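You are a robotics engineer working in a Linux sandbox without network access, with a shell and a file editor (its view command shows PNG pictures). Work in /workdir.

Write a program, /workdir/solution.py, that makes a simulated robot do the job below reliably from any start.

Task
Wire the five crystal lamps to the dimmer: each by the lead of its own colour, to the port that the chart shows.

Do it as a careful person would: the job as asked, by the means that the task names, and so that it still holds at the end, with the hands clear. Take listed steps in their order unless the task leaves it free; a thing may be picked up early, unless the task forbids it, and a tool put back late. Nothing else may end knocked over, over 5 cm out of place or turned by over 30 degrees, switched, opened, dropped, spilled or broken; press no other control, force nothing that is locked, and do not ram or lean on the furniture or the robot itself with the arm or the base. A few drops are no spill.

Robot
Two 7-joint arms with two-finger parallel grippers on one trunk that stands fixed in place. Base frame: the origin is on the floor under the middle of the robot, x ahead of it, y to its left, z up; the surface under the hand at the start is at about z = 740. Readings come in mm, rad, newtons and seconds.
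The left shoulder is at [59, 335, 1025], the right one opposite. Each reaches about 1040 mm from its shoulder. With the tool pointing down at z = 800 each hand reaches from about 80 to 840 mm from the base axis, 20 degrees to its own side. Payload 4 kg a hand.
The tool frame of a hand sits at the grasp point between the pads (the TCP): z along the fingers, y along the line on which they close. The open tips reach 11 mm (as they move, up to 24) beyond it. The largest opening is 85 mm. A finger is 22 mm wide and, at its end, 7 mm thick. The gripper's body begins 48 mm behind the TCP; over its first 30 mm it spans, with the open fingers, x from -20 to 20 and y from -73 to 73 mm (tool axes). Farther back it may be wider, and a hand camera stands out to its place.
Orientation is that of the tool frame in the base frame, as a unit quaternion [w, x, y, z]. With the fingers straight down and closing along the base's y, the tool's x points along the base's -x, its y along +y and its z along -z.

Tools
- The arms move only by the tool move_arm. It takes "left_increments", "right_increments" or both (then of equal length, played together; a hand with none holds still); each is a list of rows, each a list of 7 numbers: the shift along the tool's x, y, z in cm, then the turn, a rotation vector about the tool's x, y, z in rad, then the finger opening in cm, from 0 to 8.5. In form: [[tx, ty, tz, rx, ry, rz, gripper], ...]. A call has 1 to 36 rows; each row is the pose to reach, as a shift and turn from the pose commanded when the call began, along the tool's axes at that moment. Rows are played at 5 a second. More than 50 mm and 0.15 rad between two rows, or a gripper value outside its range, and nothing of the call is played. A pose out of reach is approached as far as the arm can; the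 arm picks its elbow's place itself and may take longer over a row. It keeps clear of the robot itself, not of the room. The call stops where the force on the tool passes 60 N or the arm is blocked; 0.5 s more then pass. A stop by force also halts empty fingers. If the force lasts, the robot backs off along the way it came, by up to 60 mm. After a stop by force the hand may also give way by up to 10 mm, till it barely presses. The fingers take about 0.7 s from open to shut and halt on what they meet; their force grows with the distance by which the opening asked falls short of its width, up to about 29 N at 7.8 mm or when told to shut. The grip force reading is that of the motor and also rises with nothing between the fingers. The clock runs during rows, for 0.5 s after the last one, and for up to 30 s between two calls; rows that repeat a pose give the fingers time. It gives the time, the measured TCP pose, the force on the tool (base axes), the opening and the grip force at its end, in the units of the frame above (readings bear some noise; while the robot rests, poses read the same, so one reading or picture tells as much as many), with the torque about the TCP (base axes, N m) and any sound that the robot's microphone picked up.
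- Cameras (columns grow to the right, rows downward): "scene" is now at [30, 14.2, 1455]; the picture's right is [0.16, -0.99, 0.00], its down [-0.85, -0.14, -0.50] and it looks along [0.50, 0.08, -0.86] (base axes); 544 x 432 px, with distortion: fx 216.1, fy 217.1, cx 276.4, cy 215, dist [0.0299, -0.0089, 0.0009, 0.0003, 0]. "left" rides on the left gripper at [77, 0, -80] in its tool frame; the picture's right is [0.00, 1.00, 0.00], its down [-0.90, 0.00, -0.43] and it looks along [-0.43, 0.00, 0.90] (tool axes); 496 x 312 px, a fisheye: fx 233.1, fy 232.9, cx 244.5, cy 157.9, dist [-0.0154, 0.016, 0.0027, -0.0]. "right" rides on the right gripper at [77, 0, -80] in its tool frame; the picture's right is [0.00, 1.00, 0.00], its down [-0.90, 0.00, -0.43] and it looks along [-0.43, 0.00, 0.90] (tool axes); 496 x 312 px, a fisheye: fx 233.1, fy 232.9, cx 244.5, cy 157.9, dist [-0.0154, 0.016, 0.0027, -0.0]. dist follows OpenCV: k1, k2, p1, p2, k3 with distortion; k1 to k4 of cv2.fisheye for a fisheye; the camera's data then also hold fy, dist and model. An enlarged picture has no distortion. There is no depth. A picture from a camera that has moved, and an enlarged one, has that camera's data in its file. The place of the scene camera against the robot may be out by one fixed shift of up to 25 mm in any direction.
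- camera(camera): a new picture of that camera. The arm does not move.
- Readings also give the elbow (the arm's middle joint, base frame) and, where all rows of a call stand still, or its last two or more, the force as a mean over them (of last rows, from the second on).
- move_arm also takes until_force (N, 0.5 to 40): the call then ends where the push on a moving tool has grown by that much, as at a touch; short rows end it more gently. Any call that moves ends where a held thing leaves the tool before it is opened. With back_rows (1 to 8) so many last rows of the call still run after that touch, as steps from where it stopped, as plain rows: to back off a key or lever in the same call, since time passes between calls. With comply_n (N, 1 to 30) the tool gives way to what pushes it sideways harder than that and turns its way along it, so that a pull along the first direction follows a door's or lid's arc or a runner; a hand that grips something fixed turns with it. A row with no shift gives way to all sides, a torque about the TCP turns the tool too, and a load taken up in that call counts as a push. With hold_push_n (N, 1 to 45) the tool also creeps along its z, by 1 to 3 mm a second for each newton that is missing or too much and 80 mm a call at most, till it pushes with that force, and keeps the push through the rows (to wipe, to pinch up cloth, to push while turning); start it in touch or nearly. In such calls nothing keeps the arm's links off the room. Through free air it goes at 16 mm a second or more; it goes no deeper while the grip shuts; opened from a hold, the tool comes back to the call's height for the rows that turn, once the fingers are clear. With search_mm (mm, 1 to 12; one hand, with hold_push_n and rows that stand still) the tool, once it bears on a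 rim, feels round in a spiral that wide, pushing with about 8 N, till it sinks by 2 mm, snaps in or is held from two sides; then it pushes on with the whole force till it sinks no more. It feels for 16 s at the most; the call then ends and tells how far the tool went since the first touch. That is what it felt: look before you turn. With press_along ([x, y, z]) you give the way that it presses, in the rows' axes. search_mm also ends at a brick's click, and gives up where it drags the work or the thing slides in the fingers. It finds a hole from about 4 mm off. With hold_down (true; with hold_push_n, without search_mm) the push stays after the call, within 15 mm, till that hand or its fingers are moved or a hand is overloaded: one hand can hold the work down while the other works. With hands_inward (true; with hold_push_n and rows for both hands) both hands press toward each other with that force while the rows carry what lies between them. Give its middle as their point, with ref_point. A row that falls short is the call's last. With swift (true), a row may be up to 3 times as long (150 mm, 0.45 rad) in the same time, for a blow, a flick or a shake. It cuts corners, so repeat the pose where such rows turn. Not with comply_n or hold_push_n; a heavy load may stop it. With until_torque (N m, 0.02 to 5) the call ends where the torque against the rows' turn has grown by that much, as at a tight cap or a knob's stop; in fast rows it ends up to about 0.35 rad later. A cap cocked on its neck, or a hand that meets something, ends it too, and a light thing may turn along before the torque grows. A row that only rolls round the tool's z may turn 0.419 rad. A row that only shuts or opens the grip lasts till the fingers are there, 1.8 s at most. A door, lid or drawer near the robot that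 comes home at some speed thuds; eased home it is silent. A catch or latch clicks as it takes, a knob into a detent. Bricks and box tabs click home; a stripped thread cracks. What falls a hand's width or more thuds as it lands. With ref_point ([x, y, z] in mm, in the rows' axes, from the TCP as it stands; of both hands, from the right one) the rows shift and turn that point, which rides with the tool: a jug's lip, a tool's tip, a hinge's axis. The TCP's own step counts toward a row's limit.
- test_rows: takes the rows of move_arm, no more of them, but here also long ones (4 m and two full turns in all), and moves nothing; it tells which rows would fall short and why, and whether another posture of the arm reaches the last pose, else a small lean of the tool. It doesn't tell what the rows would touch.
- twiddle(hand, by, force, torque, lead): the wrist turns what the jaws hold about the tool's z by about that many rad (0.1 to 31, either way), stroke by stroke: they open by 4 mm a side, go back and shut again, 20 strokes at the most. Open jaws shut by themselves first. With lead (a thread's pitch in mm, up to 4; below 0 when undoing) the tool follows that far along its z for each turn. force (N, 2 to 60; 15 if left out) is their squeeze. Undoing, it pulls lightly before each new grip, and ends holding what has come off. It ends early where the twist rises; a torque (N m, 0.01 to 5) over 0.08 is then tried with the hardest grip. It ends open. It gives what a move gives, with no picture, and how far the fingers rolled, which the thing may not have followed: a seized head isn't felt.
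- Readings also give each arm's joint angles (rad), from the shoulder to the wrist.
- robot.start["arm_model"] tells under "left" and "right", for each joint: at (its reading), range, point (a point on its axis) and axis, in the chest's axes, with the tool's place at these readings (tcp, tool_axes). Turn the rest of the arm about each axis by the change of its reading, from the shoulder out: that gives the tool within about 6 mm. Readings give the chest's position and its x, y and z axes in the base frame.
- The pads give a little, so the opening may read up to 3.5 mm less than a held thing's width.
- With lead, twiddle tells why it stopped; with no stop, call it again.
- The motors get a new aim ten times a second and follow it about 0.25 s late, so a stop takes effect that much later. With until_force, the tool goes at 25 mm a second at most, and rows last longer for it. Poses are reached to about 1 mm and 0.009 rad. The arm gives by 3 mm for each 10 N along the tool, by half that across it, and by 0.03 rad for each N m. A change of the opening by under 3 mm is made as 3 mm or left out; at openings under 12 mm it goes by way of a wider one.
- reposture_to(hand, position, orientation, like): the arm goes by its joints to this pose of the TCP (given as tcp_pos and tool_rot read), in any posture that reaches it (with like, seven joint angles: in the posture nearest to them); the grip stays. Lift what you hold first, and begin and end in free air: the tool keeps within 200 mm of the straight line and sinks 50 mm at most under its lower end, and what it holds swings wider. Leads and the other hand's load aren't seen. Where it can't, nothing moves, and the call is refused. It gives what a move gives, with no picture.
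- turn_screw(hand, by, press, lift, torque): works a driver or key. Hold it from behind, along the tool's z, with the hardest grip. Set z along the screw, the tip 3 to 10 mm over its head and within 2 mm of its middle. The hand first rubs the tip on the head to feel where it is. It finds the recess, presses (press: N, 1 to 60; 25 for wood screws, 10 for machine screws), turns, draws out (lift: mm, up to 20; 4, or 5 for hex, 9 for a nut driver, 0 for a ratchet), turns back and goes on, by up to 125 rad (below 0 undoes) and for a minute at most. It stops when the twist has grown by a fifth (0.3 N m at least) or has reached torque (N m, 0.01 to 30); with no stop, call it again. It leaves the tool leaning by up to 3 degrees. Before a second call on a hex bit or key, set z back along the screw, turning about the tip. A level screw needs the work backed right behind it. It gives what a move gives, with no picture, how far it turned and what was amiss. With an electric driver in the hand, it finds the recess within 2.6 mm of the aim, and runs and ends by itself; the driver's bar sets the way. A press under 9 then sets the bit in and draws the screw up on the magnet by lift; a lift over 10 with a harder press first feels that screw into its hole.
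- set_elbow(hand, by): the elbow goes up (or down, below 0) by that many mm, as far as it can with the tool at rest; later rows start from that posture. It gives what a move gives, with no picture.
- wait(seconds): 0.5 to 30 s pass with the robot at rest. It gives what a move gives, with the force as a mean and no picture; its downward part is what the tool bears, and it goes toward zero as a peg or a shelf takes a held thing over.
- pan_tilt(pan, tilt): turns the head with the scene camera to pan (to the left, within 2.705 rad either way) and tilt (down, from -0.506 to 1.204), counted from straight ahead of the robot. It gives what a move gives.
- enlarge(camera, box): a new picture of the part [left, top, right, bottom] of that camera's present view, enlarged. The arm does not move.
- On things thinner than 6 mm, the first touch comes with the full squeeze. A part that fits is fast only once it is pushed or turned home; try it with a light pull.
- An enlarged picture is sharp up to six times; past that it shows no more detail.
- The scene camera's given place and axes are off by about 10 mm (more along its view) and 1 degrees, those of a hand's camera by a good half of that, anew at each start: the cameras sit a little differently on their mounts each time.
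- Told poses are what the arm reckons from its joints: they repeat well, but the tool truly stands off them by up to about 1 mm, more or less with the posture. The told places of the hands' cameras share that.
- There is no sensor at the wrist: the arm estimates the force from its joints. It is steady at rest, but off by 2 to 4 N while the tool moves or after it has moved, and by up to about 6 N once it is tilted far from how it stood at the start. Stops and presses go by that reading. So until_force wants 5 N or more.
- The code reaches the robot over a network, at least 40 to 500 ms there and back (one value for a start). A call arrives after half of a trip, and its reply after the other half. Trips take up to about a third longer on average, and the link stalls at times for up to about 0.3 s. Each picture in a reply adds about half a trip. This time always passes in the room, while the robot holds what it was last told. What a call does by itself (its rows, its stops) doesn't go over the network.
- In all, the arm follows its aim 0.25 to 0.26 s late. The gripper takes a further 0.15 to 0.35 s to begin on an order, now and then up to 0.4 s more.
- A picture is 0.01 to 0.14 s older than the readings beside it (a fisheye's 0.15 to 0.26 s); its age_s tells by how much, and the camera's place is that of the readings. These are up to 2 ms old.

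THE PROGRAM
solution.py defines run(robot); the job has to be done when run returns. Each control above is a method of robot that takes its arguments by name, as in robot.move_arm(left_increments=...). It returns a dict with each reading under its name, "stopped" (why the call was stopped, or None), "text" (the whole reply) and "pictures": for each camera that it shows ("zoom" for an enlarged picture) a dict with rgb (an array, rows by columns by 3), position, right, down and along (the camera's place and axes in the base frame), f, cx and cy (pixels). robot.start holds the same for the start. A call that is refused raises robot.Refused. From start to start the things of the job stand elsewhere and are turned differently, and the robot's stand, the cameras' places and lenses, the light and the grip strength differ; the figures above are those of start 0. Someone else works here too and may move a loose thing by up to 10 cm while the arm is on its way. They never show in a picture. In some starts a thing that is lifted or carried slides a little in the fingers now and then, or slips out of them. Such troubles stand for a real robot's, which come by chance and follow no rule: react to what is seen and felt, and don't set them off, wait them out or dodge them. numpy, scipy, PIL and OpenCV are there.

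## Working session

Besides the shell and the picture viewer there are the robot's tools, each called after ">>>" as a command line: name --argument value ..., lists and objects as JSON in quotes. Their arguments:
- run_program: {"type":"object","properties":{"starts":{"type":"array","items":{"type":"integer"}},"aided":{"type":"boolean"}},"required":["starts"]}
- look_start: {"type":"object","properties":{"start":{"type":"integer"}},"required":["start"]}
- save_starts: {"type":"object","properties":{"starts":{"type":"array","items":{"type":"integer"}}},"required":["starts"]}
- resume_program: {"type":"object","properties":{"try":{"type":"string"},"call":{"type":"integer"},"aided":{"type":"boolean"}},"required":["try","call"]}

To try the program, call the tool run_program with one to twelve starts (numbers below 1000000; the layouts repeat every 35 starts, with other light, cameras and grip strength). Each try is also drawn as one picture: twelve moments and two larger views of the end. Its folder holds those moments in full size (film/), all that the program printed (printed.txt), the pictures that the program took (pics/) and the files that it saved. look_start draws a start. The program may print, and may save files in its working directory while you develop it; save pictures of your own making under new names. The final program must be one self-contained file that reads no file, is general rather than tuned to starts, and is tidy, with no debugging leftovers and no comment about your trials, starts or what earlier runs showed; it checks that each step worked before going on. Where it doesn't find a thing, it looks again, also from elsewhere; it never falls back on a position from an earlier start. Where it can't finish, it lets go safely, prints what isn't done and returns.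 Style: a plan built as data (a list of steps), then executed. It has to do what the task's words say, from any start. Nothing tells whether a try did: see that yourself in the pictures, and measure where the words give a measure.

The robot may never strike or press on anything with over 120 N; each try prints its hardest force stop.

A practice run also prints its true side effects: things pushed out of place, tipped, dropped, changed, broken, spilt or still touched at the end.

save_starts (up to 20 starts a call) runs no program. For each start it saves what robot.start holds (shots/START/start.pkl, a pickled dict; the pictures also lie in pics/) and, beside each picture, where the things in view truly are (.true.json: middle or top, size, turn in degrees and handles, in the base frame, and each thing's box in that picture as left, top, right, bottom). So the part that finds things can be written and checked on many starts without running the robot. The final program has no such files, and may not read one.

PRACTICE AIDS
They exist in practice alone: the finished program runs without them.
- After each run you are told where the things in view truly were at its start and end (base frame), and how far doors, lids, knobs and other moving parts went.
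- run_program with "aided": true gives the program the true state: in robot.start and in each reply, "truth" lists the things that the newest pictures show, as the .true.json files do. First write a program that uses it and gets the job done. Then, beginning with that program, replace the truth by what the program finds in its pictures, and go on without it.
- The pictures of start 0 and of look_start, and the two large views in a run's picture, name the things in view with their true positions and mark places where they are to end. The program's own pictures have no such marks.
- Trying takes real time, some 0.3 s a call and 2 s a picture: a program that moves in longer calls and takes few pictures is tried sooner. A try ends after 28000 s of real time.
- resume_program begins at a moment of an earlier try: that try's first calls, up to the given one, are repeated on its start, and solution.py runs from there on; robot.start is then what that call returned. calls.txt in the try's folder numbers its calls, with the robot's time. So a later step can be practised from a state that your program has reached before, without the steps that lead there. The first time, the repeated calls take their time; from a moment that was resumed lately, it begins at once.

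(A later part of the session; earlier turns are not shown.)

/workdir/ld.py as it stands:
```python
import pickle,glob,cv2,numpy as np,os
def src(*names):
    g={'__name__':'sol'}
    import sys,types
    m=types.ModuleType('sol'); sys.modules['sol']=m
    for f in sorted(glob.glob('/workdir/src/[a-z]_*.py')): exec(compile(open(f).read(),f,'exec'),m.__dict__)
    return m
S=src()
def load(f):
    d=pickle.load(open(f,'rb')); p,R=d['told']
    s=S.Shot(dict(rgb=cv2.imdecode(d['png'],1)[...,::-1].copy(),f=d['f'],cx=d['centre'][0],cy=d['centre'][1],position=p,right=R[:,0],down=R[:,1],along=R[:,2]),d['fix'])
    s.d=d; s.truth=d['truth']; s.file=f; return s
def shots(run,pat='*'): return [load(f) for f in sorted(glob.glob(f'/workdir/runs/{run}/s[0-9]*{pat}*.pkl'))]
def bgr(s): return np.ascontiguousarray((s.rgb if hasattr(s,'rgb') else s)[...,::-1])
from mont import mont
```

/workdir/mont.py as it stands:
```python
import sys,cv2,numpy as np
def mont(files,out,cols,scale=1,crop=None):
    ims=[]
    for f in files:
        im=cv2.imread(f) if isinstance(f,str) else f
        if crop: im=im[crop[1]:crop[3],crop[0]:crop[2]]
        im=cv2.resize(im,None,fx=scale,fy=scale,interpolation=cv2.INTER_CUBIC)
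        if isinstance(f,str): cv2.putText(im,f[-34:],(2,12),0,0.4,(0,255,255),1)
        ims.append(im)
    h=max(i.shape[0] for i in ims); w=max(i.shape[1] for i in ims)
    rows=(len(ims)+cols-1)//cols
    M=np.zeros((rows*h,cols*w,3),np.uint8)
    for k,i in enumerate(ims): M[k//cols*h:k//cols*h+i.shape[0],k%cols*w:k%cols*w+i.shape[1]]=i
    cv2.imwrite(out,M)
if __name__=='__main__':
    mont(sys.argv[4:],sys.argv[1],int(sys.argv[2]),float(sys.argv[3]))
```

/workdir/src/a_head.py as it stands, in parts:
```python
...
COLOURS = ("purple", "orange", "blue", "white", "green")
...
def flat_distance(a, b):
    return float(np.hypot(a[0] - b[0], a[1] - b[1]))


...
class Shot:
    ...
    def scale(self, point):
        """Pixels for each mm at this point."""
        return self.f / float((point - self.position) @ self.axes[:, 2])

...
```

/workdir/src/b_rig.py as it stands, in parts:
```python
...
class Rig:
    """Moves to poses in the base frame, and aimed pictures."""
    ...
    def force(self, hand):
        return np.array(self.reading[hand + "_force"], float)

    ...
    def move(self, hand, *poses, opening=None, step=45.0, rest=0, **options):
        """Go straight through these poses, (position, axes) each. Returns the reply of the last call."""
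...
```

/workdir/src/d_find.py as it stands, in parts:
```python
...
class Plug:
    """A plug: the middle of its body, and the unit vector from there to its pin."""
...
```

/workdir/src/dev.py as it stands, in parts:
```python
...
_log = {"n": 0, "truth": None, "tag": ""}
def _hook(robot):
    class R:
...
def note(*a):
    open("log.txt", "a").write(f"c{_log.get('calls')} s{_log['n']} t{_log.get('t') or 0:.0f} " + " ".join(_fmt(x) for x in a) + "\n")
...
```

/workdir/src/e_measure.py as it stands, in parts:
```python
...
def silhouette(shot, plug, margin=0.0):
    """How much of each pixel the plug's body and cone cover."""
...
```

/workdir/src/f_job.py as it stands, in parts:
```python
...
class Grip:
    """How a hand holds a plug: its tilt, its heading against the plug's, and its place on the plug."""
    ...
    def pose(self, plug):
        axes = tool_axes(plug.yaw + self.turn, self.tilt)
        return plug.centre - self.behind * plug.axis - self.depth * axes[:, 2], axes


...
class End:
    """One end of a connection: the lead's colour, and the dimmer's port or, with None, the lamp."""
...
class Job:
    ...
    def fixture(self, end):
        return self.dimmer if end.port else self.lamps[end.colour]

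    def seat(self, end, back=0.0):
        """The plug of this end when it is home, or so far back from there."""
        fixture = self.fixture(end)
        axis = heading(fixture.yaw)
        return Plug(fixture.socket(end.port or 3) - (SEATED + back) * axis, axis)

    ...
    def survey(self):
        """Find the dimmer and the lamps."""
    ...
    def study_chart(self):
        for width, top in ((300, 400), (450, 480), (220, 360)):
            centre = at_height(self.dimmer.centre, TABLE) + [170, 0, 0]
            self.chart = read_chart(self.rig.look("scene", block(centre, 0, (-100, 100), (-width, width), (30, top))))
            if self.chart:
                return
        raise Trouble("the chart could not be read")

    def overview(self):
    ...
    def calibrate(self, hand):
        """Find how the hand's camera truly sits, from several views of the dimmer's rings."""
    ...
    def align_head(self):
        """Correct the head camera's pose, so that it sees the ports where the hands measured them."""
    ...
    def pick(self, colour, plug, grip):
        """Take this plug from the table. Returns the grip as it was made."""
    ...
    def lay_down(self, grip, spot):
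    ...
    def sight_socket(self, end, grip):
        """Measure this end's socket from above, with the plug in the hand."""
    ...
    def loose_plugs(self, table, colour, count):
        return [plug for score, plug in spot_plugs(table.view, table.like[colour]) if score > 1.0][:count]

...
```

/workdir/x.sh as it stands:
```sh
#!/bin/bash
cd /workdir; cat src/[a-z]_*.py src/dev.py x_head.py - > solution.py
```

View /workdir/runs/008_start0/film.png

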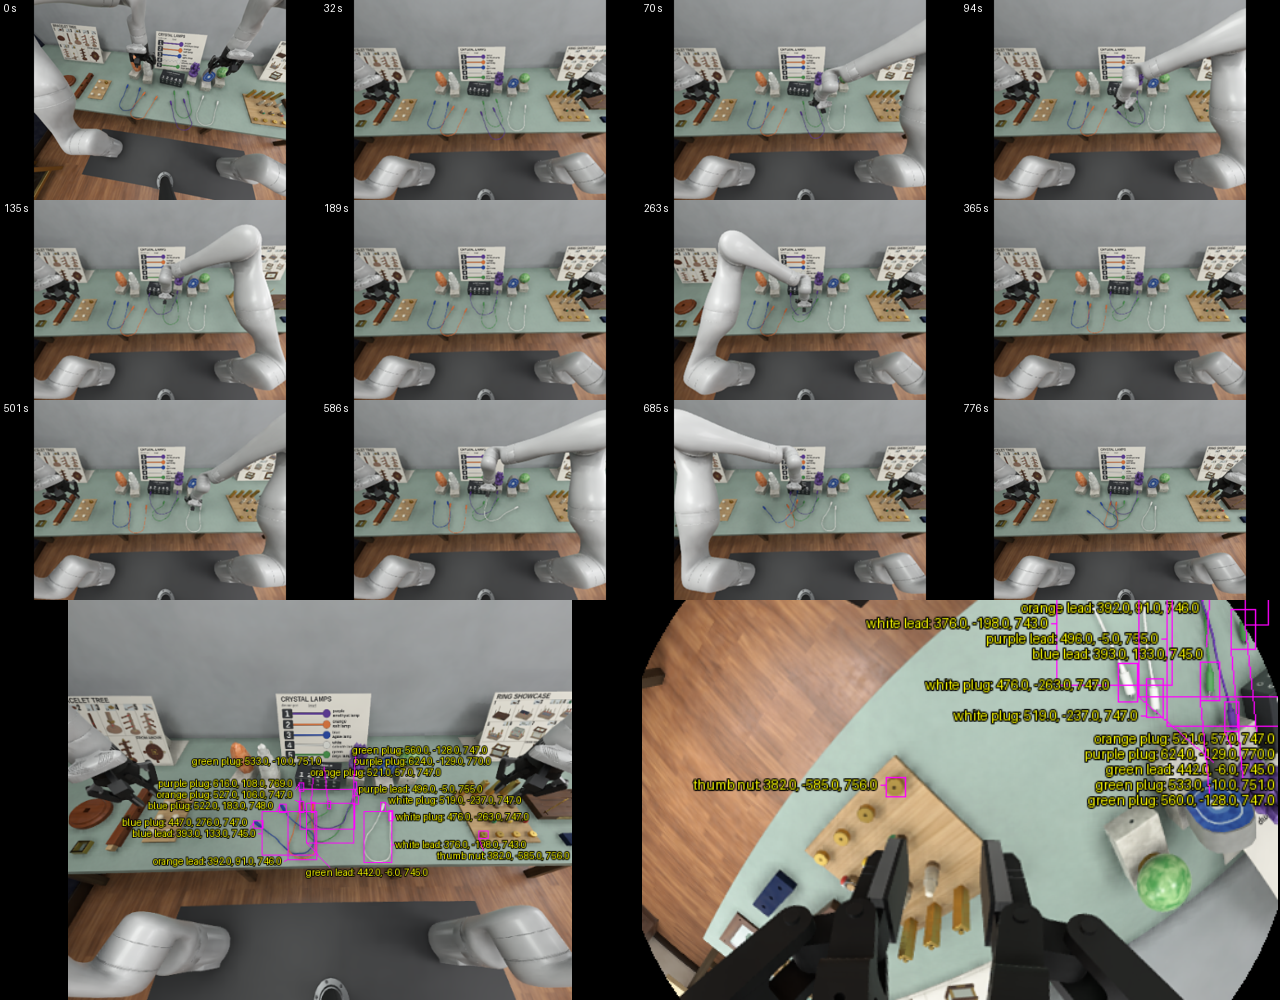

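```bash
cd /workdir && cat runs/008_start0/printed.txt | head -40; sed -n 60,70p runs/008_start0/calls.txt | cut -c1-250; grep -h "push\|standoff" runs/008_start[123]/log.txt | cut -c1-200 | head -120
```

```text
['the orange lead in port 2', 'the orange lead in its lamp', 'the blue lead in port 3', 'the blue lead in its lamp', 'the white lead in port 4', 'the white lead in its lamp', 'the green lead in port 5', 'the green lead in its lamp'] 775.8 732
60 71.2 s move_arm
61 71.3 s enlarge
62 72.4 s move_arm
63 73.6 s move_arm
64 73.6 s enlarge
65 76.5 s move_arm
66 77.5 s move_arm
67 77.5 s enlarge
68 80.8 s move_arm
69 81.8 s move_arm
70 83.5 s move_arm
c60 s30 t77   standoff 13.4 [0.50 1.2 1.7] [-0.20 0.12 -0.73] [T [0.55 0.53 -1.0] 0.39 90]
c61 s30 t81   push the purple lead in its lamp 0 22 True stopped in row 13  [0.64 1.5 -0.73] [2.3 2.9 -1.5] 13.4
c82 s37 t106   standoff 13.4 [1.7 0.40 1.2] [0.45 -0.21 0.87] [T [-1.00 -0.34 0.000] -0.60 90]
c83 s37 t110   push the purple lead in port 1 0 22 True stopped in row 13  [3.0 0.50 0.37] [0.40 -0.30 -0.80] 13.4
c104 s44 t136   standoff 13.4 [1.0 0.50 0.80] [0.010 -0.22 0.47] [T [-0.81 0.09 0.000] -0.60 90]
c105 s44 t139   push the green lead in port 5 0 22 False None [2.8 0.24 -2.6] [-15.5 1.1 2.7] 13.4
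c61 s30 t94   standoff 13.3 [0.000 1.1 -1.2] [0.039 -0.80 -0.63] [T [0.57 -0.88 -1.0] -0.032 90]
c62 s30 t98   push the purple lead in port 1 0 22 False stopped in row 11  [-3.6 -0.30 -0.23] [6.1 1.5 -2.4] 13.3
c65 s31 t101   standoff 13.3 [-1.5 2.3 -2.3] [-0.56 -1.00 -0.028] [T [-0.40 -0.64 0.000] 0.97 92]
c66 s31 t105   push the purple lead in port 1 0 30 True None [1.1 -0.44 -0.33] [-20.7 1.8 4.9] 13.3
c86 s38 t133   standoff 13.3 [-0.80 0.000 -1.0] [0.17 1.3 0.57] [T [0.65 1.7 0.000] 0.09 90]
c87 s38 t136   push the purple lead in its lamp 0 22 False stopped in row 11  [-7.5 2.1 0.07] [-0.60 -0.10 -1.3] 13.6
c89 s39 t138   standoff 13.6 [-0.40 -0.40 0.000] [0.07 -1.1 0.17] [T [0.81 -1.3 0.000] -0.91 95]
c90 s39 t142   push the purple lead in its lamp 0 30 False None [1.7 1.3 -2.0] [-19.6 -1.7 1.8] 13.6
c93 s40 t145   standoff 13.6 [0.10 0.60 0.20] [0.57 -1.1 -0.23] [T [-0.19 -1.4 2.0] -0.91 96]
c94 s40 t148   push the purple lead in its lamp 2.5 22 False stopped in row 11  [-6.1 -0.032 -1.1] [-0.90 0.20 0.10] 13.6
c96 s41 t150   standoff 13.6 [0.70 0.10 -1.0] [0.07 -0.87 1.2] [T [-0.19 -1.4 -1.0] -0.91 98]
c97 s41 t153   push the purple lead in its lamp -2.5 22 False stopped in row 11  [-6.0 0.47 0.97] [-1.4 0.50 0.90] 13.6
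c121 s48 t188   standoff 13.6 [0.40 0.90 0.60] [0.22 0.27 0.67] [T [-0.51 -0.38 -1.0] 0.031 90]
c122 s48 t192   push the purple lead in its lamp 0 22 False None [2.0 0.63 -2.7] [-18.1 -1.3 1.8] 13.6
c125 s49 t195   standoff 13.6 [-0.10 -0.10 -0.10] [0.019 -0.035 0.27] [T [-1.5 -0.40 0.000] 1.0 100]
c126 s49 t199   push the purple lead in its lamp 0 30 False None [6.8 2.5 -2.6] [-11.3 -1.0 -0.30] 13.3
c129 s50 t202   standoff 13.3 [0.10 -0.20 -0.40] [0.22 0.17 0.17] [T [-2.5 -0.42 3.0] 2.0 107]
c130 s50 t206   push the purple lead in its lamp 2.5 22 False None [6.7 0.11 0.37] [-13.0 -3.5 4.8] 13.3
c133 s51 t208   standoff 13.3 [0.40 -1.5 -1.1] [-0.18 -0.035 0.07] [T [-2.5 -0.42 -2.0] 1.0 107]
c134 s51 t213   push the purple lead in its lamp -2.5 22 False None [6.7 0.81 -0.93] [-10.0 -2.2 3.0] 13.3
c158 s58 t249   standoff 13.6 [0.70 0.20 -0.60] [-0.71 -0.19 0.07] [T [0.56 -0.68 0.000] -0.31 90]
c159 s58 t253   push the purple lead in its lamp 0 22 False None [5.2 1.6 -3.0] [-10.8 -0.30 0.000] 13.6
c162 s59 t256   standoff 13.6 [0.40 0.10 0.30] [0.49 0.31 0.57] [T [0.55 0.32 1.0] 0.69 98]
c163 s59 t260   push the purple lead in its lamp 0 30 False None [6.3 3.3 -1.8] [-13.0 -0.80 1.5] 13.6
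c166 s60 t262   standoff 13.6 [-0.10 0.60 -0.80] [0.29 -0.09 -0.028] [T [-0.45 0.31 3.0] 0.69 101]
c167 s60 t266   push the purple lead in its lamp 2.5 22 False None [6.4 0.80 0.57] [-14.7 -2.4 6.6] 13.6
c170 s61 t269   standoff 13.6 [0.50 -0.20 1.2] [0.09 0.71 0.67] [T [-0.45 0.31 -1.0] 0.69 101]
c171 s61 t273   push the purple lead in its lamp -2.5 22 False None [8.1 0.52 -1.7] [-10.2 -2.7 1.8] 13.6
c194 s68 t305   standoff 13.6 [0.10 -0.60 0.30] [0.15 1.2 -0.83] [T [1.9 0.74 -1.0] 0.34 90]
c195 s68 t309   push the purple lead in its lamp 0 22 False None [4.0 2.1 -3.5] [-15.0 -1.4 1.7] 13.6
c198 s69 t312   standoff 13.6 [-0.10 -1.3 0.20] [-0.65 -0.53 -0.028] [T [-0.09 -0.27 1.0] -0.66 99]
c199 s69 t316   push the purple lead in its lamp 0 30 False None [5.9 1.6 -0.63] [-11.7 -0.10 2.7] 13.6
c202 s70 t319   standoff 13.6 [-0.50 -0.20 -0.90] [0.85 -0.13 -0.73] [T [1.9 -0.26 2.0] -0.66 99]
c203 s70 t323   push the purple lead in its lamp 2.5 22 False None [6.0 0.22 -0.23] [-15.7 -3.9 5.7] 13.6
c206 s71 t326   standoff 13.6 [0.10 -1.0 -0.30] [-0.35 -1.1 -0.73] [T [0.91 -1.3 -3.0] 0.34 100]
c207 s71 t330   push the purple lead in its lamp -2.5 22 False None [8.1 -0.17 -1.8] [-8.1 -3.2 1.5] 13.6
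c232 s78 t365   standoff 13.6 [0.50 0.10 0.10] [-0.40 -0.69 0.47] [T [0.57 -0.77 0.000] -0.31 90]
c233 s78 t370   push the purple lead in its lamp 0 22 False None [5.0 0.89 -0.43] [-16.3 -1.7 3.8] 13.6
c236 s79 t372   standoff 13.6 [-0.20 -1.9 -1.8] [0.10 0.014 0.17] [T [0.56 0.23 0.000] -0.31 92]
c237 s79 t376   push the purple lead in its lamp 0 30 False None [5.4 0.99 -0.23] [-16.5 -2.9 4.6] 13.6
c240 s80 t379   standoff 13.6 [-0.30 -0.10 0.20] [-0.90 0.81 -0.33] [T [-0.44 0.22 2.0] -0.31 92]
c241 s80 t383   push the purple lead in its lamp 2.5 22 False None [4.7 0.99 -2.8] [-13.4 -1.6 1.3] 13.6
c244 s81 t386   standoff 13.6 [0.20 -0.30 0.40] [-0.70 0.11 0.57] [T [-0.44 0.22 -2.0] -0.31 92]
c245 s81 t390   push the purple lead in its lamp -2.5 22 False None [5.7 1.2 0.27] [-15.2 -1.5 3.7] 13.6
c269 s88 t424   standoff 13.6 [0.30 3.2 -0.60] [-0.67 0.49 -0.83] [T [-0.042 0.40 0.000] -0.032 88]
c270 s88 t428   push the green lead in port 5 0 22 False None [4.6 -3.1 -0.13] [-13.4 -1.0 2.1] 13.6
c274 s89 t432   standoff 13.6 [-0.70 2.6 -1.9] [0.23 -0.11 0.77] [T [-0.28 -0.57 1.0] -0.032 91]
c275 s89 t436   push the green lead in port 5 0 30 False None [5.3 -1.6 -1.0] [-11.6 2.0 0.50] 13.6
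c278 s90 t439   standoff 13.6 [-0.20 0.90 -1.2] [0.43 -0.61 0.47] [T [-0.28 -0.57 3.0] -1.0 93]
c279 s90 t443   push the green lead in port 5 2.5 22 False None [4.3 -4.8 0.87] [-12.2 0.20 2.6] 13.6
c282 s91 t446   standoff 13.6 [-1.5 3.8 -0.90] [-0.47 -0.11 -0.23] [T [-1.3 -0.33 -3.0] -0.032 94]
c283 s91 t450   push the green lead in port 5 -2.5 22 False None [7.7 -0.96 0.37] [-9.3 3.5 0.60] 13.6
c435 s143 t671   standoff 13.6 [0.60 2.2 -1.4] [-0.033 -0.12 0.77] [T [0.09 -0.47 0.000] -0.032 90]
c436 s143 t676   push the orange lead in port 2 0 22 True None [5.1 -0.034 -0.53] [-14.3 2.4 0.90] 13.6
c457 s150 t706   standoff 13.6 [1.1 3.0 -1.2] [0.33 0.034 -1.3] [T [0.25 -0.30 -1.0] 0.27 90]
c458 s150 t709   push the orange lead in its lamp 0 22 False stopped in row 10  [-8.0 -0.65 -1.0] [-2.4 2.1 -1.2] 13.6
c460 s151 t710   standoff 13.6 [0.10 2.3 -1.0] [0.63 0.63 -0.23] [T [1.2 -0.21 -1.0] 0.27 91]
c461 s151 t714   push the orange lead in its lamp 0 30 True None [1.0 -0.020 0.37] [-26.3 1.0 8.3] 13.6
c483 s158 t747   standoff 13.6 [0.50 -0.20 0.90] [-0.14 -1.4 -0.53] [T [-0.64 -1.7 -1.0] -0.032 90]
c484 s158 t751   push the white lead in port 4 0 22 True stopped in row 13  [5.1 -0.83 -0.63] [5.6 2.8 -1.6] 13.6
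c506 s165 t787   standoff 13.6 [-1.1 1.3 -0.10] [-0.86 -0.17 -0.028] [T [-1.00 -0.43 0.000] -0.043 90]
c507 s165 t791   push the white lead in its lamp 0 22 True None [1.4 -0.44 0.57] [-20.4 -0.30 4.9] 13.3
c533 s172 t827   standoff 13.6 [0.000 11.0 3.0] [-0.11 -1.4 0.37] [T [-0.51 -1.7 0.000] -0.032 90]
c534 s172 t831   push the blue lead in port 3 0 22 False None [-0.88 -4.0 -1.9] [-19.0 9.0 3.6] 13.6
c537 s173 t834   standoff 13.6 [-1.2 3.8 -2.2] [0.39 -0.56 -0.028] [T [-0.26 -0.73 0.000] -0.032 96]
c538 s173 t838   push the blue lead in port 3 0 30 False None [1.8 -2.2 -1.6] [-19.9 2.7 4.6] 13.6
c541 s174 t840   standoff 13.6 [-0.70 3.8 -2.2] [-0.51 0.043 0.07] [T [-1.2 -0.49 2.0] -0.032 96]
c542 s174 t845   push the blue lead in port 3 2.5 22 False None [2.3 -4.0 -1.8] [-15.5 -1.1 1.6] 13.6
c545 s175 t847   standoff 13.6 [-0.60 1.7 -1.6] [-0.81 0.44 -0.23] [T [-0.99 0.48 -3.0] -0.032 98]
c546 s175 t852   push the blue lead in port 3 -2.5 22 False None [4.1 -0.95 -0.83] [-13.9 2.4 1.5] 13.6
c60 s30 t90   standoff 13.6 [2.8 -1.8 0.000] [-0.68 -0.73 -0.028] [T [-0.72 -0.79 0.000] 0.64 90]
c61 s30 t94   push the purple lead in port 1 0 22 True stopped in row 13  [1.8 0.97 -0.43] [-1.0 -0.50 1.2] 13.6
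c82 s37 t122   standoff 13.6 [1.1 -1.2 1.0] [-0.06 -0.63 0.27] [T [0.48 -0.90 0.000] -0.60 90]
c83 s37 t126   push the purple lead in its lamp 0 22 False stopped in row 13  [-1.3 0.80 -2.7] [3.0 0.70 -4.4] 13.6
c86 s38 t128   standoff 13.6 [0.90 -3.0 1.5] [0.44 -0.33 -0.23] [T [-0.52 -0.88 0.000] 0.40 98]
c87 s38 t132   push the purple lead in its lamp 0 30 False None [2.2 -0.80 -4.4] [-15.6 -2.8 -0.70] 13.6
c90 s39 t135   standoff 13.6 [0.80 -1.8 0.50] [0.041 0.07 0.57] [T [-1.5 0.15 3.0] 0.40 100]
c91 s39 t139   push the purple lead in its lamp 2.5 22 False None [6.5 0.08 -4.0] [-7.9 -2.4 -1.7] 13.6
c94 s40 t142   standoff 13.6 [2.7 -1.3 0.20] [-0.16 -0.034 0.07] [T [-3.5 0.21 -1.0] 1.4 108]
c95 s40 t146   push the purple lead in its lamp -2.5 22 False None [6.5 0.28 -0.73] [-10.1 -2.6 3.7] 13.2
c120 s47 t177   standoff 13.6 [-0.10 -1.1 -0.30] [0.13 0.33 0.07] [T [0.71 0.24 0.000] 0.71 90]
c121 s47 t181   push the purple lead in its lamp 0 22 False None [4.8 0.32 -1.8] [-13.5 -0.20 2.5] 13.6
c124 s48 t184   standoff 13.6 [2.7 -1.9 -0.90] [0.43 1.1 -0.33] [T [0.71 0.24 0.000] 0.71 95]
c125 s48 t188   push the purple lead in its lamp 0 30 False None [5.1 -0.30 -2.8] [-12.1 -2.0 1.1] 13.2
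c128 s49 t190   standoff 13.2 [0.60 0.50 0.30] [-0.07 -0.07 -0.53] [T [-0.29 0.28 2.0] 0.71 97]
c129 s49 t194   push the purple lead in its lamp 2.5 22 False None [6.7 -0.66 -5.0] [-8.6 -1.3 -3.0] 13.2
c132 s50 t197   standoff 13.2 [-0.30 -0.90 -0.20] [0.73 -0.37 -0.83] [T [-0.33 -0.72 -3.0] 0.71 97]
c133 s50 t201   push the purple lead in its lamp -2.5 22 False None [4.1 -0.46 -1.1] [-15.6 -2.4 6.0] 13.2
c156 s57 t229   standoff 13.6 [-0.10 -0.80 0.20] [-0.036 0.97 -0.028] [T [-0.16 0.16 -1.0] 0.36 90]
c157 s57 t233   push the purple lead in its lamp 0 22 False None [5.7 0.98 -3.2] [-8.0 0.20 1.3] 13.6
c160 s58 t236   standoff 13.6 [2.2 -0.70 0.10] [-0.24 0.47 0.17] [T [-2.2 0.25 0.000] 0.36 99]
c161 s58 t239   push the purple lead in its lamp 0 30 False None [5.7 0.18 -3.9] [-9.6 0.10 -0.70] 13.6
c164 s59 t242   standoff 13.6 [0.60 -0.20 0.10] [0.46 -0.13 -0.33] [T [-1.2 0.20 2.0] 0.36 100]
c165 s59 t246   push the purple lead in its lamp 2.5 22 False None [6.9 -0.07 -1.9] [-11.9 -1.2 1.7] 13.6
c168 s60 t248   standoff 13.6 [1.1 -0.80 0.000] [0.76 0.27 -0.028] [T [-1.2 0.20 -2.0] 0.36 104]
c169 s60 t252   push the purple lead in its lamp -2.5 22 False None [8.4 -0.54 -2.1] [-9.0 -4.9 0.90] 13.6
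c193 s67 t284   standoff 13.6 [-0.90 -1.4 0.10] [0.022 -1.1 0.37] [T [0.09 -1.7 -1.0] -0.67 90]
c194 s67 t287   push the purple lead in its lamp 0 22 False None [3.9 0.09 -0.33] [-15.6 -1.9 5.9] 13.6
c197 s68 t290   standoff 13.6 [1.1 -2.9 2.1] [-0.28 0.59 0.07] [T [0.22 0.29 0.000] 0.33 93]
c198 s68 t294   push the purple lead in its lamp 0 30 False None [7.4 0.57 -0.93] [-6.1 -1.0 2.8] 13.6
c201 s69 t296   standoff 13.6 [0.70 -2.1 0.20] [-0.38 0.29 -0.13] [T [0.22 0.29 2.0] 0.33 93]
c202 s69 t300   push the purple lead in its lamp 2.5 22 False None [5.8 0.07 -3.1] [-10.2 -1.7 1.0] 13.6
c205 s70 t303   standoff 13.6 [1.7 0.20 -0.60] [-0.08 0.29 -0.028] [T [0.22 0.29 -3.0] 0.33 94]
c206 s70 t307   push the purple lead in its lamp -2.5 22 False None [8.9 0.37 -0.43] [-8.5 -0.20 5.3] 13.6
c229 s77 t335   standoff 13.6 [2.4 -1.3 0.60] [0.30 0.07 -0.028] [T [-0.71 0.13 0.000] -0.67 90]
c230 s77 t339   push the purple lead in its lamp 0 22 False stopped in row 12  [-3.3 1.5 -0.53] [0.30 0.60 -3.9] 13.6
c233 s78 t342   standoff 13.6 [0.30 -0.70 0.30] [-0.50 -0.83 0.07] [T [-1.8 -0.80 0.000] 0.33 86]
c234 s78 t345   push the purple lead in its lamp 0 30 False None [0.57 2.1 -1.3] [-22.6 1.0 6.2] 13.6
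c237 s79 t348   standoff 13.6 [6.6 -1.7 -9.4] [0.50 0.07 0.27] [T [-1.7 0.20 3.0] 0.33 94]
c238 s79 t352   push the purple lead in its lamp 2.5 22 False None [1.3 2.1 -0.43] [-19.2 -0.90 -1.9] 13.6
c242 s80 t355   standoff 13.6 [5.9 -2.4 -6.8] [0.20 -0.53 1.5] [T [-4.7 0.39 1.0] 0.33 92]
c243 s80 t359   push the purple lead in its lamp -2.5 22 False None [0.81 1.1 1.4] [-17.6 -3.1 2.7] 13.6
c266 s87 t388   standoff 13.6 [1.9 -1.8 0.90] [0.87 -0.44 -0.43] [T [-0.14 -1.5 -1.0] -0.36 90]
c267 s87 t393   push the green lead in port 5 0 22 True stopped in row 13  [3.9 0.48 -0.53] [0.30 0.70 -1.8] 13.6
```

```bash
cd /workdir && python3 -c "
from ld import *
fs=[f for f in sorted(glob.glob('runs/008_start2/s0[2-5]*.pkl')) if 'plug_in' in f or 'pick' in f][:12]
print(fs)
ims=[]
for f in fs:
    s=load(f); im=bgr(s); k=330/max(im.shape[:2]); im=cv2.resize(im,None,fx=k,fy=k,interpolation=cv2.INTER_AREA); cv2.putText(im,f[-26:-4],(2,12),0,0.4,(0,255,255),1); ims.append(im)
mont(ims,'v/a.png',4)
"
python3 - <<'E'
import json,glob,numpy as np
rows={}
for k in range(20):
    for f in glob.glob(f'/workdir/shots/{k}/pics/*.true.json'):
        for t in (lambda d: d if isinstance(d,list) else d.get('things',d))(json.load(open(f))):
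            if 'lamp' in t['name'] or 'dimmer' in t['name']: rows.setdefault(t['name'],{})[k]=t
for n,d in rows.items():
    c=np.array([t['centre'] for t in d.values()]); print(n,len(d),c.min(0),c.mean(0).round(),c.max(0),list(d.values())[0].get('size'),sorted(t['yaw']+90 for t in d.values()))
E
```

```text
['runs/008_start2/s027_pick_left.pkl', 'runs/008_start2/s028_pick_left.pkl', 'runs/008_start2/s030_plug_in_left.pkl', 'runs/008_start2/s031_plug_in_left.pkl', 'runs/008_start2/s035_pick_right.pkl', 'runs/008_start2/s036_pick_right.pkl', 'runs/008_start2/s038_plug_in_right.pkl', 'runs/008_start2/s039_plug_in_right.pkl', 'runs/008_start2/s040_plug_in_right.pkl', 'runs/008_start2/s041_plug_in_right.pkl', 'runs/008_start2/s045_pick_right.pkl', 'runs/008_start2/s046_pick_right.pkl']
selenite lamp 12 [659.  78. 840.] [712. 183. 840.] [784. 286. 840.] [78.0, 130.0, 201.0] [-18.0, -12.0, -4.0, 2.0, 3.0, 4.0, 5.0, 5.0, 9.0, 12.0, 16.0, 22.0]
agate lamp 3 [ 605. -360.  822.] [ 707. -295.  822.] [ 791. -210.  822.] [86.0, 130.0, 164.0] [-11.0, -2.0, 0.0]
amethyst lamp 5 [ 653. -260.  827.] [ 680. -201.  827.] [ 724. -150.  827.] [82.0, 130.0, 173.0] [-5.0, -3.0, 0.0, 4.0, 5.0]
```

View /workdir/v/a.png

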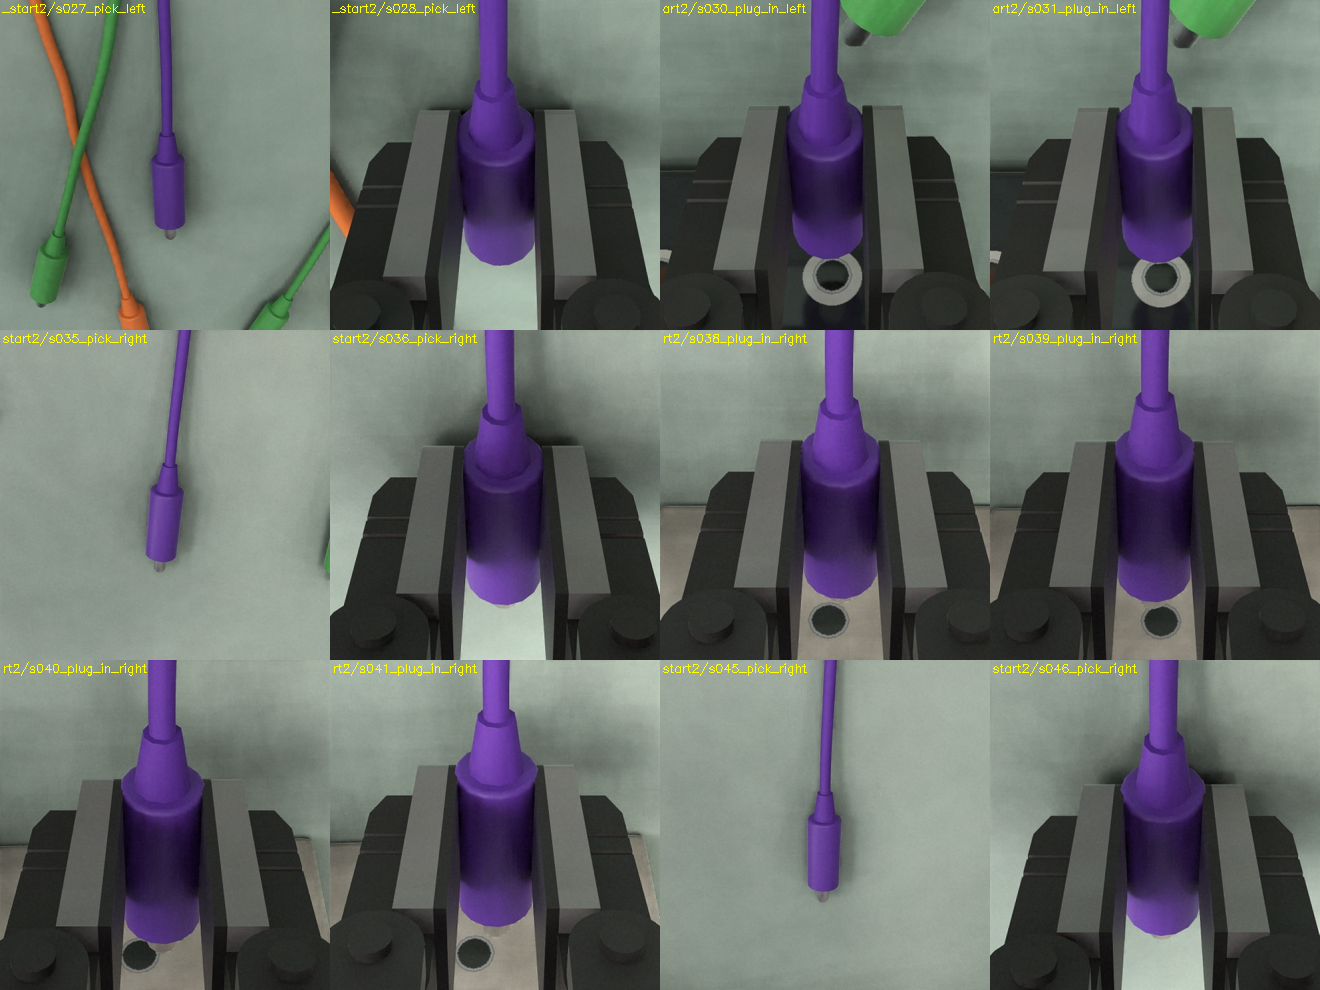

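```bash
cd /workdir && cat >> src/dev.py <<'E'
import dataclasses as _dc
def _plain(v):
    if _dc.is_dataclass(v) and not isinstance(v, type): return {"__dc__": type(v).__name__, **{f.name: _plain(getattr(v, f.name)) for f in _dc.fields(v)}}
    if isinstance(v, dict): return {k: _plain(x) for k, x in v.items()}
    if isinstance(v, (list, tuple)): return type(v)(_plain(x) for x in v)
    return v
def _rich(v):
    if isinstance(v, dict):
        d = {k: _rich(x) for k, x in v.items() if k != "__dc__"}
        return globals()[v["__dc__"]](**d) if "__dc__" in v else d
    if isinstance(v, (list, tuple)): return type(v)(_rich(x) for x in v)
    return v
def save_state(job, tag=""):
    rig = {k: v for k, v in vars(job.rig).items() if k not in ("robot", "reading", "lens")}
    lens = {c: {k: (np.zeros(np.shape(v), np.uint8) if k == "rgb" else v) for k, v in p.items()} for c, p in job.rig.lens.items()}
    import gzip
    _pk.dump((_plain({k: v for k, v in vars(job).items() if k not in ("rig", "table")}), _plain(rig), lens, dict(_log, truth=None)), gzip.open(f"state_{_log.get('calls', 0)}.gz", "wb"))
    note("STATE", tag)
def restore(robot, run, call):
    import gzip
    j, r, lens, log = _pk.load(gzip.open(f"/workdir/runs/{run}/state_{call}.gz"))
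    job = Job.__new__(Job); job.rig = Rig.__new__(Rig); vars(job).update(_rich(j)); vars(job.rig).update(_rich(r))
    job.rig.robot = _hook(robot); job.rig.reading = robot.start; job.rig.lens = lens; _log.update(log)
    return job
E
./x.sh <<'E'
def run(robot):
    job = Job(_hook(robot))
    job.survey(); job.study_chart(); job.calibrate("left"); job.calibrate("right"); job.align_head()
    job.ends = [End(colour, port) for colour in COLOURS for port in (job.chart[colour], None)]
    save_state(job); print(_log["calls"])
E
```

```text
(no output)
```

>>> run_program --starts '[0,2,3]' --aided true

```text
start 0: the program ran to its end; ended at 56 s after 45 calls; force stops 0; side effects: none; picture: runs/016_start0/film.png
truly, at the start (base frame, mm): orange lead middle [346.0, 239.0, 743.0]; orange plug middle [484.0, 248.0, 747.0], turned -111.0 degrees; orange plug middle [459.0, 140.0, 747.0], turned -109.0 degrees; white lead middle [374.0, -249.0, 743.0]; white plug middle [519.0, -234.0, 747.0], turned -108.0 degrees; white plug middle [483.0, -345.0, 747.0], turned -108.0 degrees; purple lead middle [319.0, -78.0, 742.0]; purple plug middle [429.0, 16.0, 747.0], turned -74.0 degrees; purple plug middle [462.0, -87.0, 747.0], turned -74.0 degrees; blue lead middle [398.0, 357.0, 744.0]; blue plug middle [539.0, 410.0, 747.0], turned -91.0 degrees; blue plug middle [522.0, 296.0, 747.0], turned -90.0 degrees; green lead middle [408.0, -81.0, 743.0]; green plug middle [530.0, -2.0, 747.0], turned -81.0 degrees; green plug middle [548.0, -117.0, 747.0], turned -81.0 degrees; selenite lamp middle [659.0, 248.0, 840.0], turned -85.0 degrees
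truly, at the end (base frame, mm): orange lead middle [346.0, 239.0, 743.0]; orange plug middle [484.0, 248.0, 747.0], turned -111.0 degrees; orange plug middle [459.0, 140.0, 747.0], turned -109.0 degrees; white lead middle [374.0, -249.0, 743.0]; white plug middle [519.0, -234.0, 747.0], turned -108.0 degrees; white plug middle [483.0, -345.0, 747.0], turned -108.0 degrees; purple lead middle [319.0, -78.0, 742.0]; purple plug middle [429.0, 16.0, 747.0], turned -74.0 degrees; purple plug middle [462.0, -87.0, 747.0], turned -74.0 degrees; blue lead middle [398.0, 357.0, 744.0]; blue plug middle [539.0, 410.0, 747.0], turned -91.0 degrees; blue plug middle [522.0, 296.0, 747.0], turned -90.0 degrees; green lead middle [408.0, -81.0, 743.0]; green plug middle [530.0, -2.0, 747.0], turned -81.0 degrees; green plug middle [548.0, -117.0, 747.0], turned -81.0 degrees; thumb nut middle [382.0, -585.0, 756.0], turned -90.0 degrees
45

start 2: the program ran to its end; ended at 78 s after 48 calls; force stops 0; side effects: none; picture: runs/016_start2/film.png
truly, at the start (base frame, mm): orange lead middle [448.0, 101.0, 745.0]; orange plug middle [560.0, 195.0, 747.0], turned -75.0 degrees; orange plug middle [593.0, 83.0, 747.0], turned -75.0 degrees; white lead middle [365.0, -216.0, 742.0]; white plug middle [452.0, -100.0, 747.0], turned -60.0 degrees; white plug middle [509.0, -200.0, 747.0], turned -60.0 degrees; purple lead middle [379.0, 17.0, 744.0]; purple plug middle [506.0, 90.0, 747.0], turned -81.0 degrees; purple plug middle [517.0, -24.0, 747.0], turned -83.0 degrees; blue lead middle [477.0, 424.0, 743.0]; blue plug middle [588.0, 518.0, 747.0], turned -73.0 degrees; blue plug middle [621.0, 407.0, 747.0], turned -73.0 degrees; green lead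 middle [440.0, 125.0, 743.0]; green plug middle [583.0, 152.0, 747.0], turned -103.0 degrees; green plug middle [557.0, 39.0, 747.0], turned -103.0 degrees; agate lamp middle [724.0, -210.0, 822.0], turned -90.0 degrees
truly, at the end (base frame, mm): orange lead middle [448.0, 101.0, 745.0]; orange plug middle [560.0, 195.0, 747.0], turned -75.0 degrees; orange plug middle [593.0, 83.0, 747.0], turned -75.0 degrees; white lead middle [365.0, -216.0, 742.0]; white plug middle [452.0, -100.0, 747.0], turned -60.0 degrees; white plug middle [509.0, -200.0, 747.0], turned -60.0 degrees; purple lead middle [379.0, 17.0, 744.0]; purple plug middle [506.0, 90.0, 747.0], turned -81.0 degrees; purple plug middle [517.0, -24.0, 747.0], turned -83.0 degrees; blue lead middle [477.0, 424.0, 743.0]; blue plug middle [588.0, 518.0, 747.0], turned -73.0 degrees; blue plug middle [621.0, 407.0, 747.0], turned -73.0 degrees; green lead middle [440.0, 125.0, 743.0]; green plug middle [583.0, 152.0, 747.0], turned -103.0 degrees; green plug middle [557.0, 39.0, 747.0], turned -103.0 degrees; thumb nut middle [432.0, -535.0, 756.0], turned -90.0 degrees
48

start 3: the program ran to its end; ended at 68 s after 45 calls; force stops 0; side effects: none; picture: runs/016_start3/film.png
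truly, at the start (base frame, mm): orange lead middle [347.0, 81.0, 743.0]; orange plug middle [477.0, 153.0, 747.0], turned -81.0 degrees; orange plug middle [482.0, 41.0, 747.0], turned -86.0 degrees; white lead middle [306.0, -366.0, 743.0]; white plug middle [451.0, -352.0, 747.0], turned -108.0 degrees; white plug middle [414.0, -463.0, 747.0], turned -108.0 degrees; purple lead middle [390.0, -74.0, 743.0]; purple plug middle [534.0, -87.0, 747.0], turned -118.0 degrees; purple plug middle [479.0, -189.0, 747.0], turned -118.0 degrees; blue lead middle [265.0, 173.0, 741.0]; blue plug middle [409.0, 181.0, 747.0], turned -110.0 degrees; blue plug middle [369.0, 72.0, 747.0], turned -111.0 degrees; green lead middle [307.0, -23.0, 744.0]; green plug middle [434.0, -14.0, 747.0], turned -112.0 degrees; green plug middle [430.0, -119.0, 747.0], turned -116.0 degrees; agate lamp middle [605.0, -360.0, 822.0], turned -92.0 degrees
truly, at the end (base frame, mm): orange lead middle [347.0, 81.0, 743.0]; orange plug middle [477.0, 153.0, 747.0], turned -81.0 degrees; orange plug middle [482.0, 41.0, 747.0], turned -86.0 degrees; white lead middle [306.0, -366.0, 743.0]; white plug middle [451.0, -352.0, 747.0], turned -108.0 degrees; white plug middle [414.0, -463.0, 747.0], turned -108.0 degrees; purple lead middle [390.0, -74.0, 743.0]; purple plug middle [534.0, -87.0, 747.0], turned -118.0 degrees; purple plug middle [479.0, -189.0, 747.0], turned -118.0 degrees; blue lead middle [265.0, 173.0, 741.0]; blue plug middle [409.0, 181.0, 747.0], turned -110.0 degrees; blue plug middle [369.0, 72.0, 747.0], turned -111.0 degrees; green lead middle [307.0, -23.0, 744.0]; green plug middle [434.0, -14.0, 747.0], turned -112.0 degrees; green plug middle [430.0, -119.0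, 747.0], turned -116.0 degrees; end ball middle [364.0, 500.0, 758.0], turned -90.0 degrees
45
```

```bash
cd /workdir && ls runs/016_start2 | grep state; cat > x_head.py <<'E'
class X:
    """moves in socket coordinates"""
    def __init__(s, job, end, grip):
        s.job, s.rig, s.h, s.end, s.grip = job, job.rig, grip.hand, end, grip
        s.p0, s.R = grip.pose(job.seat(end)); s.F = job.fixture(end).frame; s.f0 = np.zeros(3); s.snap = False
    def read(s):
        return s.F @ (s.rig.pose(s.h)[0] - s.p0), s.F @ s.rig.force(s.h) - s.f0
    def to(s, a, l=0, u=0, tag="", quiet=False, **k):
        r = s.rig.move(s.h, (s.p0 + np.array([a, l, u]) @ s.F, s.R), **k)
        e, f = s.read(); s.snap |= "snap" in r["text"]
        w = np.degrees(Rotation.from_matrix(s.R.T @ s.rig.pose(s.h)[1]).as_rotvec())
        if not quiet: note(tag, [float(a), float(l), float(u)], "at", e, "F", f, "rot", w, "SNAP" if "snap" in r["text"] else "", "S" if r["stopped"] else "")
        return e, f
    def tr(s, tag=""):
        r = s.rig.robot.enlarge(camera=s.h, box=[200, 150, 300, 260]); p = s.rig.pose(s.h)[0]
        note(tag, "T", [(t["name"], t["centre"], t["yaw"] + 90, t.get("tilt")) for t in r["truth"] if np.linalg.norm(t["centre"][:2] - p[:2]) < 110 and ("lamp" in t["name"] or "dimmer" in t["name"] or (t["name"] == s.end.colour + " plug" and t["centre"][2] > 755))])
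def fetch(job, end, grip, near=None):
    table = job.overview(); plugs = job.loose_plugs(table, end.colour, 2)
    plug = min(plugs, key=lambda p: flat_distance(p.centre, job.seat(end).centre if near is None else near))
    job.pick(end.colour, plug, grip); return plug
E
./x.sh <<'E'
def run(robot):
    job = restore(robot, "016_start2", 48); rig = job.rig
    end = End("purple"); spot = None
    for tilt, behind, depth in ((0.26, 4, 20), (0.26, -2, 20), (0.08, -2, 19), (0.0, -2, 18), (0.0, 4, 18), (0.26, -2, 18.5)):
        grip = Grip("right", tilt, 0.0, behind, depth)
        if spot is None: spot = fetch(job, end, grip); job.sight_socket(end, Grip("right"))
        else: job.pick("purple", spot, grip)
        x = X(job, end, grip); note("GRIP", tilt, behind, depth)
        x.to(-20, 0, 50, quiet=True); x.to(-4, 0, 33, quiet=True, rest=1); x.f0 = x.read()[1]
        out = []
        for u in range(28, 11, -2):
            e, f = x.to(-4, 0, u, quiet=True); out.append((e[2], f[2]))
        note(out)
        x.to(-4, 0, 36, quiet=True); x.tr(); x.to(-50, 0, 40, quiet=True)
        job.lay_down(grip, spot)
E
```

```text
state_48.gz
```

>>> resume_program --try "016_start2" --call 48 --aided true

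```text
start 2: the program ran to its end; ended at 297 s after 168 calls; force stops 0; side effects: none; picture: runs/017_start2/film.png
truly, at the start (base frame, mm): orange lead middle [448.0, 101.0, 745.0]; orange plug middle [560.0, 195.0, 747.0], turned -75.0 degrees; orange plug middle [593.0, 83.0, 747.0], turned -75.0 degrees; white lead middle [365.0, -216.0, 742.0]; white plug middle [452.0, -100.0, 747.0], turned -60.0 degrees; white plug middle [509.0, -200.0, 747.0], turned -60.0 degrees; purple lead middle [379.0, 17.0, 744.0]; purple plug middle [506.0, 90.0, 747.0], turned -81.0 degrees; purple plug middle [517.0, -24.0, 747.0], turned -83.0 degrees; blue lead middle [477.0, 424.0, 743.0]; blue plug middle [588.0, 518.0, 747.0], turned -73.0 degrees; blue plug middle [621.0, 407.0, 747.0], turned -73.0 degrees; green lead middle [440.0, 125.0, 743.0]; green plug middle [583.0, 152.0, 747.0], turned -103.0 degrees; green plug middle [557.0, 39.0, 747.0], turned -103.0 degrees; agate lamp middle [724.0, -210.0, 822.0], turned -90.0 degrees
truly, at the end (base frame, mm): orange lead middle [449.0, 101.0, 745.0]; orange plug middle [560.0, 195.0, 747.0], turned -75.0 degrees; orange plug middle [593.0, 83.0, 747.0], turned -74.0 degrees; white lead middle [365.0, -216.0, 742.0]; white plug middle [452.0, -100.0, 747.0], turned -60.0 degrees; white plug middle [509.0, -200.0, 747.0], turned -60.0 degrees; purple lead middle [392.0, 17.0, 744.0]; purple plug middle [521.0, 112.0, 747.0], turned -63.0 degrees; purple plug middle [521.0, -22.0, 747.0], turned -82.0 degrees; blue lead middle [477.0, 424.0, 743.0]; blue plug middle [588.0, 518.0, 747.0], turned -73.0 degrees; blue plug middle [621.0, 407.0, 747.0], turned -73.0 degrees; green lead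 middle [440.0, 125.0, 743.0]; green plug middle [583.0, 152.0, 747.0], turned -103.0 degrees; green plug middle [557.0, 39.0, 747.0], turned -103.0 degrees; lamp dimmer middle [723.0, 97.0, 774.0], turned -76.0 degrees
```

```bash
cd /workdir && cat runs/017*/log.txt | cut -c1-260
```

```text
c54 s27 t85 pick purple right head (519.2,-21.6,747.0|7.5) fine (516.2,-23.1,747.0|6.7) 0.93 [T [0.65 -0.95 0.000] 0.25 90]
c57 s27 t90  shut 13.6 [-0.90 0.30 1.5] [0.23 0.60 0.87]
c61 s29 t95  hole 28.0 [2.0 -2.9 0.000] [-3.4 -2.8] [T [[amethyst lamp [751.0 -107.0 827.0] -3.0]]]
c61 s29 t95 GRIP 0.26 4 20
c72 s29 t108 [[28.3 0.40] [26.5 0.10] [24.6 0.70] [23.2 0.30] [21.9 1.9] [21.5 5.2] [21.2 6.6] [20.7 9.3] [19.8 9.8]]
c74 s29 t110  T [[purple plug [666.0 -101.0 807.0] -3.0 94] [amethyst lamp [751.0 -107.0 827.0] -3.0 0]]
c85 s30 t124 pick purple right head (519.2,-21.6,747.0|7.5) fine (518.4,-22.0,747.0|10.1) 0.93 [T [0.40 -1.1 0.000] -0.14 90]
c88 s30 t130  shut 13.6 [0.60 0.000 1.5] [-0.22 -0.76 -0.33]
c90 s31 t132 GRIP 0.26 -2 20
c101 s31 t145 [[27.7 -0.20] [25.6 -0.30] [23.8 0.90] [21.7 0.40] [20.5 1.2] [20.6 5.0] [20.5 6.2] [19.6 7.8] [19.2 9.7]]
c103 s31 t147  T [[purple plug [666.0 -101.0 807.0] -3.0 95] [amethyst lamp [751.0 -107.0 827.0] -3.0 0]]
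c111 s32 t160 pick purple right head (519.2,-21.6,747.0|7.5) fine (518.5,-20.8,747.0|10.2) 0.93 [T [0.24 -1.3 0.000] -0.18 90]
c115 s32 t166  shut 13.6 [0.60 1.1 0.60] [0.49 -0.61 0.86]
c117 s33 t169 GRIP 0.08 -2 19
c128 s33 t182 [[27.7 -0.10] [25.2 0.20] [23.5 1.0] [21.9 0.000] [21.9 2.7] [21.8 5.5] [21.8 8.2] [21.7 11.4] [21.7 13.0]]
c130 s33 t183  T [[purple plug [667.0 -102.0 805.0] -3.0 90] [amethyst lamp [751.0 -107.0 827.0] -3.0 0]]
c138 s34 t195 pick purple right head (519.2,-21.6,747.0|7.5) fine (518.9,-21.1,747.0|8.2) 0.94 [T [0.009 -0.90 0.000] -0.19 90]
c141 s34 t201  shut 13.6 [0.40 -0.60 1.9] [1.5 -0.58 0.60]
c143 s35 t204 GRIP 0.000 -2 18
c154 s35 t218 [[27.7 0.60] [25.3 1.1] [23.7 0.50] [21.5 1.8] [21.4 4.5] [21.4 6.2] [21.3 9.0] [21.3 11.9] [21.2 14.6]]
c156 s35 t219  T [[purple plug [666.0 -102.0 806.0] -3.0 90] [amethyst lamp [751.0 -107.0 827.0] -3.0 0]]
c165 s36 t233 pick purple right head (519.2,-21.6,747.0|7.5) fine (516.6,-20.6,747.0|8.0) 0.94 [T [0.20 -1.4 0.000] 0.011 90]
c169 s36 t239  shut 13.6 [-2.4 0.40 -0.50] [0.65 0.40 1.0]
c171 s37 t242 GRIP 0.000 4 18
c182 s37 t254 [[28.7 -0.10] [27.4 0.40] [25.0 0.000] [22.9 -0.50] [21.7 1.0] [21.7 3.6] [21.6 6.4] [21.5 9.4] [20.8 11.6]]
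c184 s37 t256  T [[purple plug [666.0 -102.0 806.0] -3.0 92] [amethyst lamp [751.0 -107.0 827.0] -3.0 0]]
c192 s38 t266 pick purple right head (519.2,-21.6,747.0|7.5) fine (519.2,-20.8,747.0|8.4) 0.93 [T [0.65 -1.3 0.000] -0.41 90]
c195 s38 t272  shut 13.6 [0.60 0.10 1.9] [0.16 0.65 1.3]
c197 s39 t274 GRIP 0.26 -2 18.5
c208 s39 t287 [[29.7 0.40] [26.6 -0.50] [25.5 0.20] [23.5 1.5] [21.8 0.70] [21.7 4.3] [21.6 5.9] [21.6 8.6] [21.5 11.4]]
c210 s39 t288  T [[purple plug [667.0 -101.0 806.0] -3.0 90] [amethyst lamp [751.0 -107.0 827.0] -3.0 0]]
```

```bash
cd /workdir && cat > t3.py <<'E'
from ld import *
ims=[]
for run in ('008_start0','008_start1','008_start2','008_start3'):
  for hand in ('left','right'):
    fs=sorted(glob.glob(f'runs/{run}/s*_pick_{hand}.pkl'))
    ss=[load(f) for f in fs[:12]]; ss=[s for s in ss if s.d['width']<15]
    if not ss: continue
    s=ss[0]; p,R=s.d['pose']
    ax=-R[:,0].copy(); ax[2]=0; ax/=np.linalg.norm(ax)
    c=p+R[:,2]*(747-p[2])/R[2,2]+4*ax
    pl=S.Plug(c,ax); m=S.silhouette(s,pl)
    im=bgr(s); cs=cv2.findContours((m>.5).astype(np.uint8),cv2.RETR_EXTERNAL,cv2.CHAIN_APPROX_NONE)[0]; cv2.drawContours(im,cs,-1,(0,255,255),1)
    print(run,hand,im.shape,s.scale(c))
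    h,w=im.shape[:2]; ims.append(im[:, w//4:3*w//4])
mont(ims,'v/a.png',4,1.0)
E
python3 t3.py
```

```text
008_start0 left (496, 496, 3) 8.683058217870974
008_start0 right (496, 496, 3) 8.73508069599715
008_start1 left (496, 496, 3) 8.779258746724269
008_start1 right (496, 496, 3) 8.572040942118914
008_start2 left (496, 496, 3) 8.738336710268523
008_start2 right (496, 496, 3) 8.9316887059529
008_start3 left (496, 496, 3) 8.632884892198218
008_start3 right (496, 496, 3) 8.716001815331984
```

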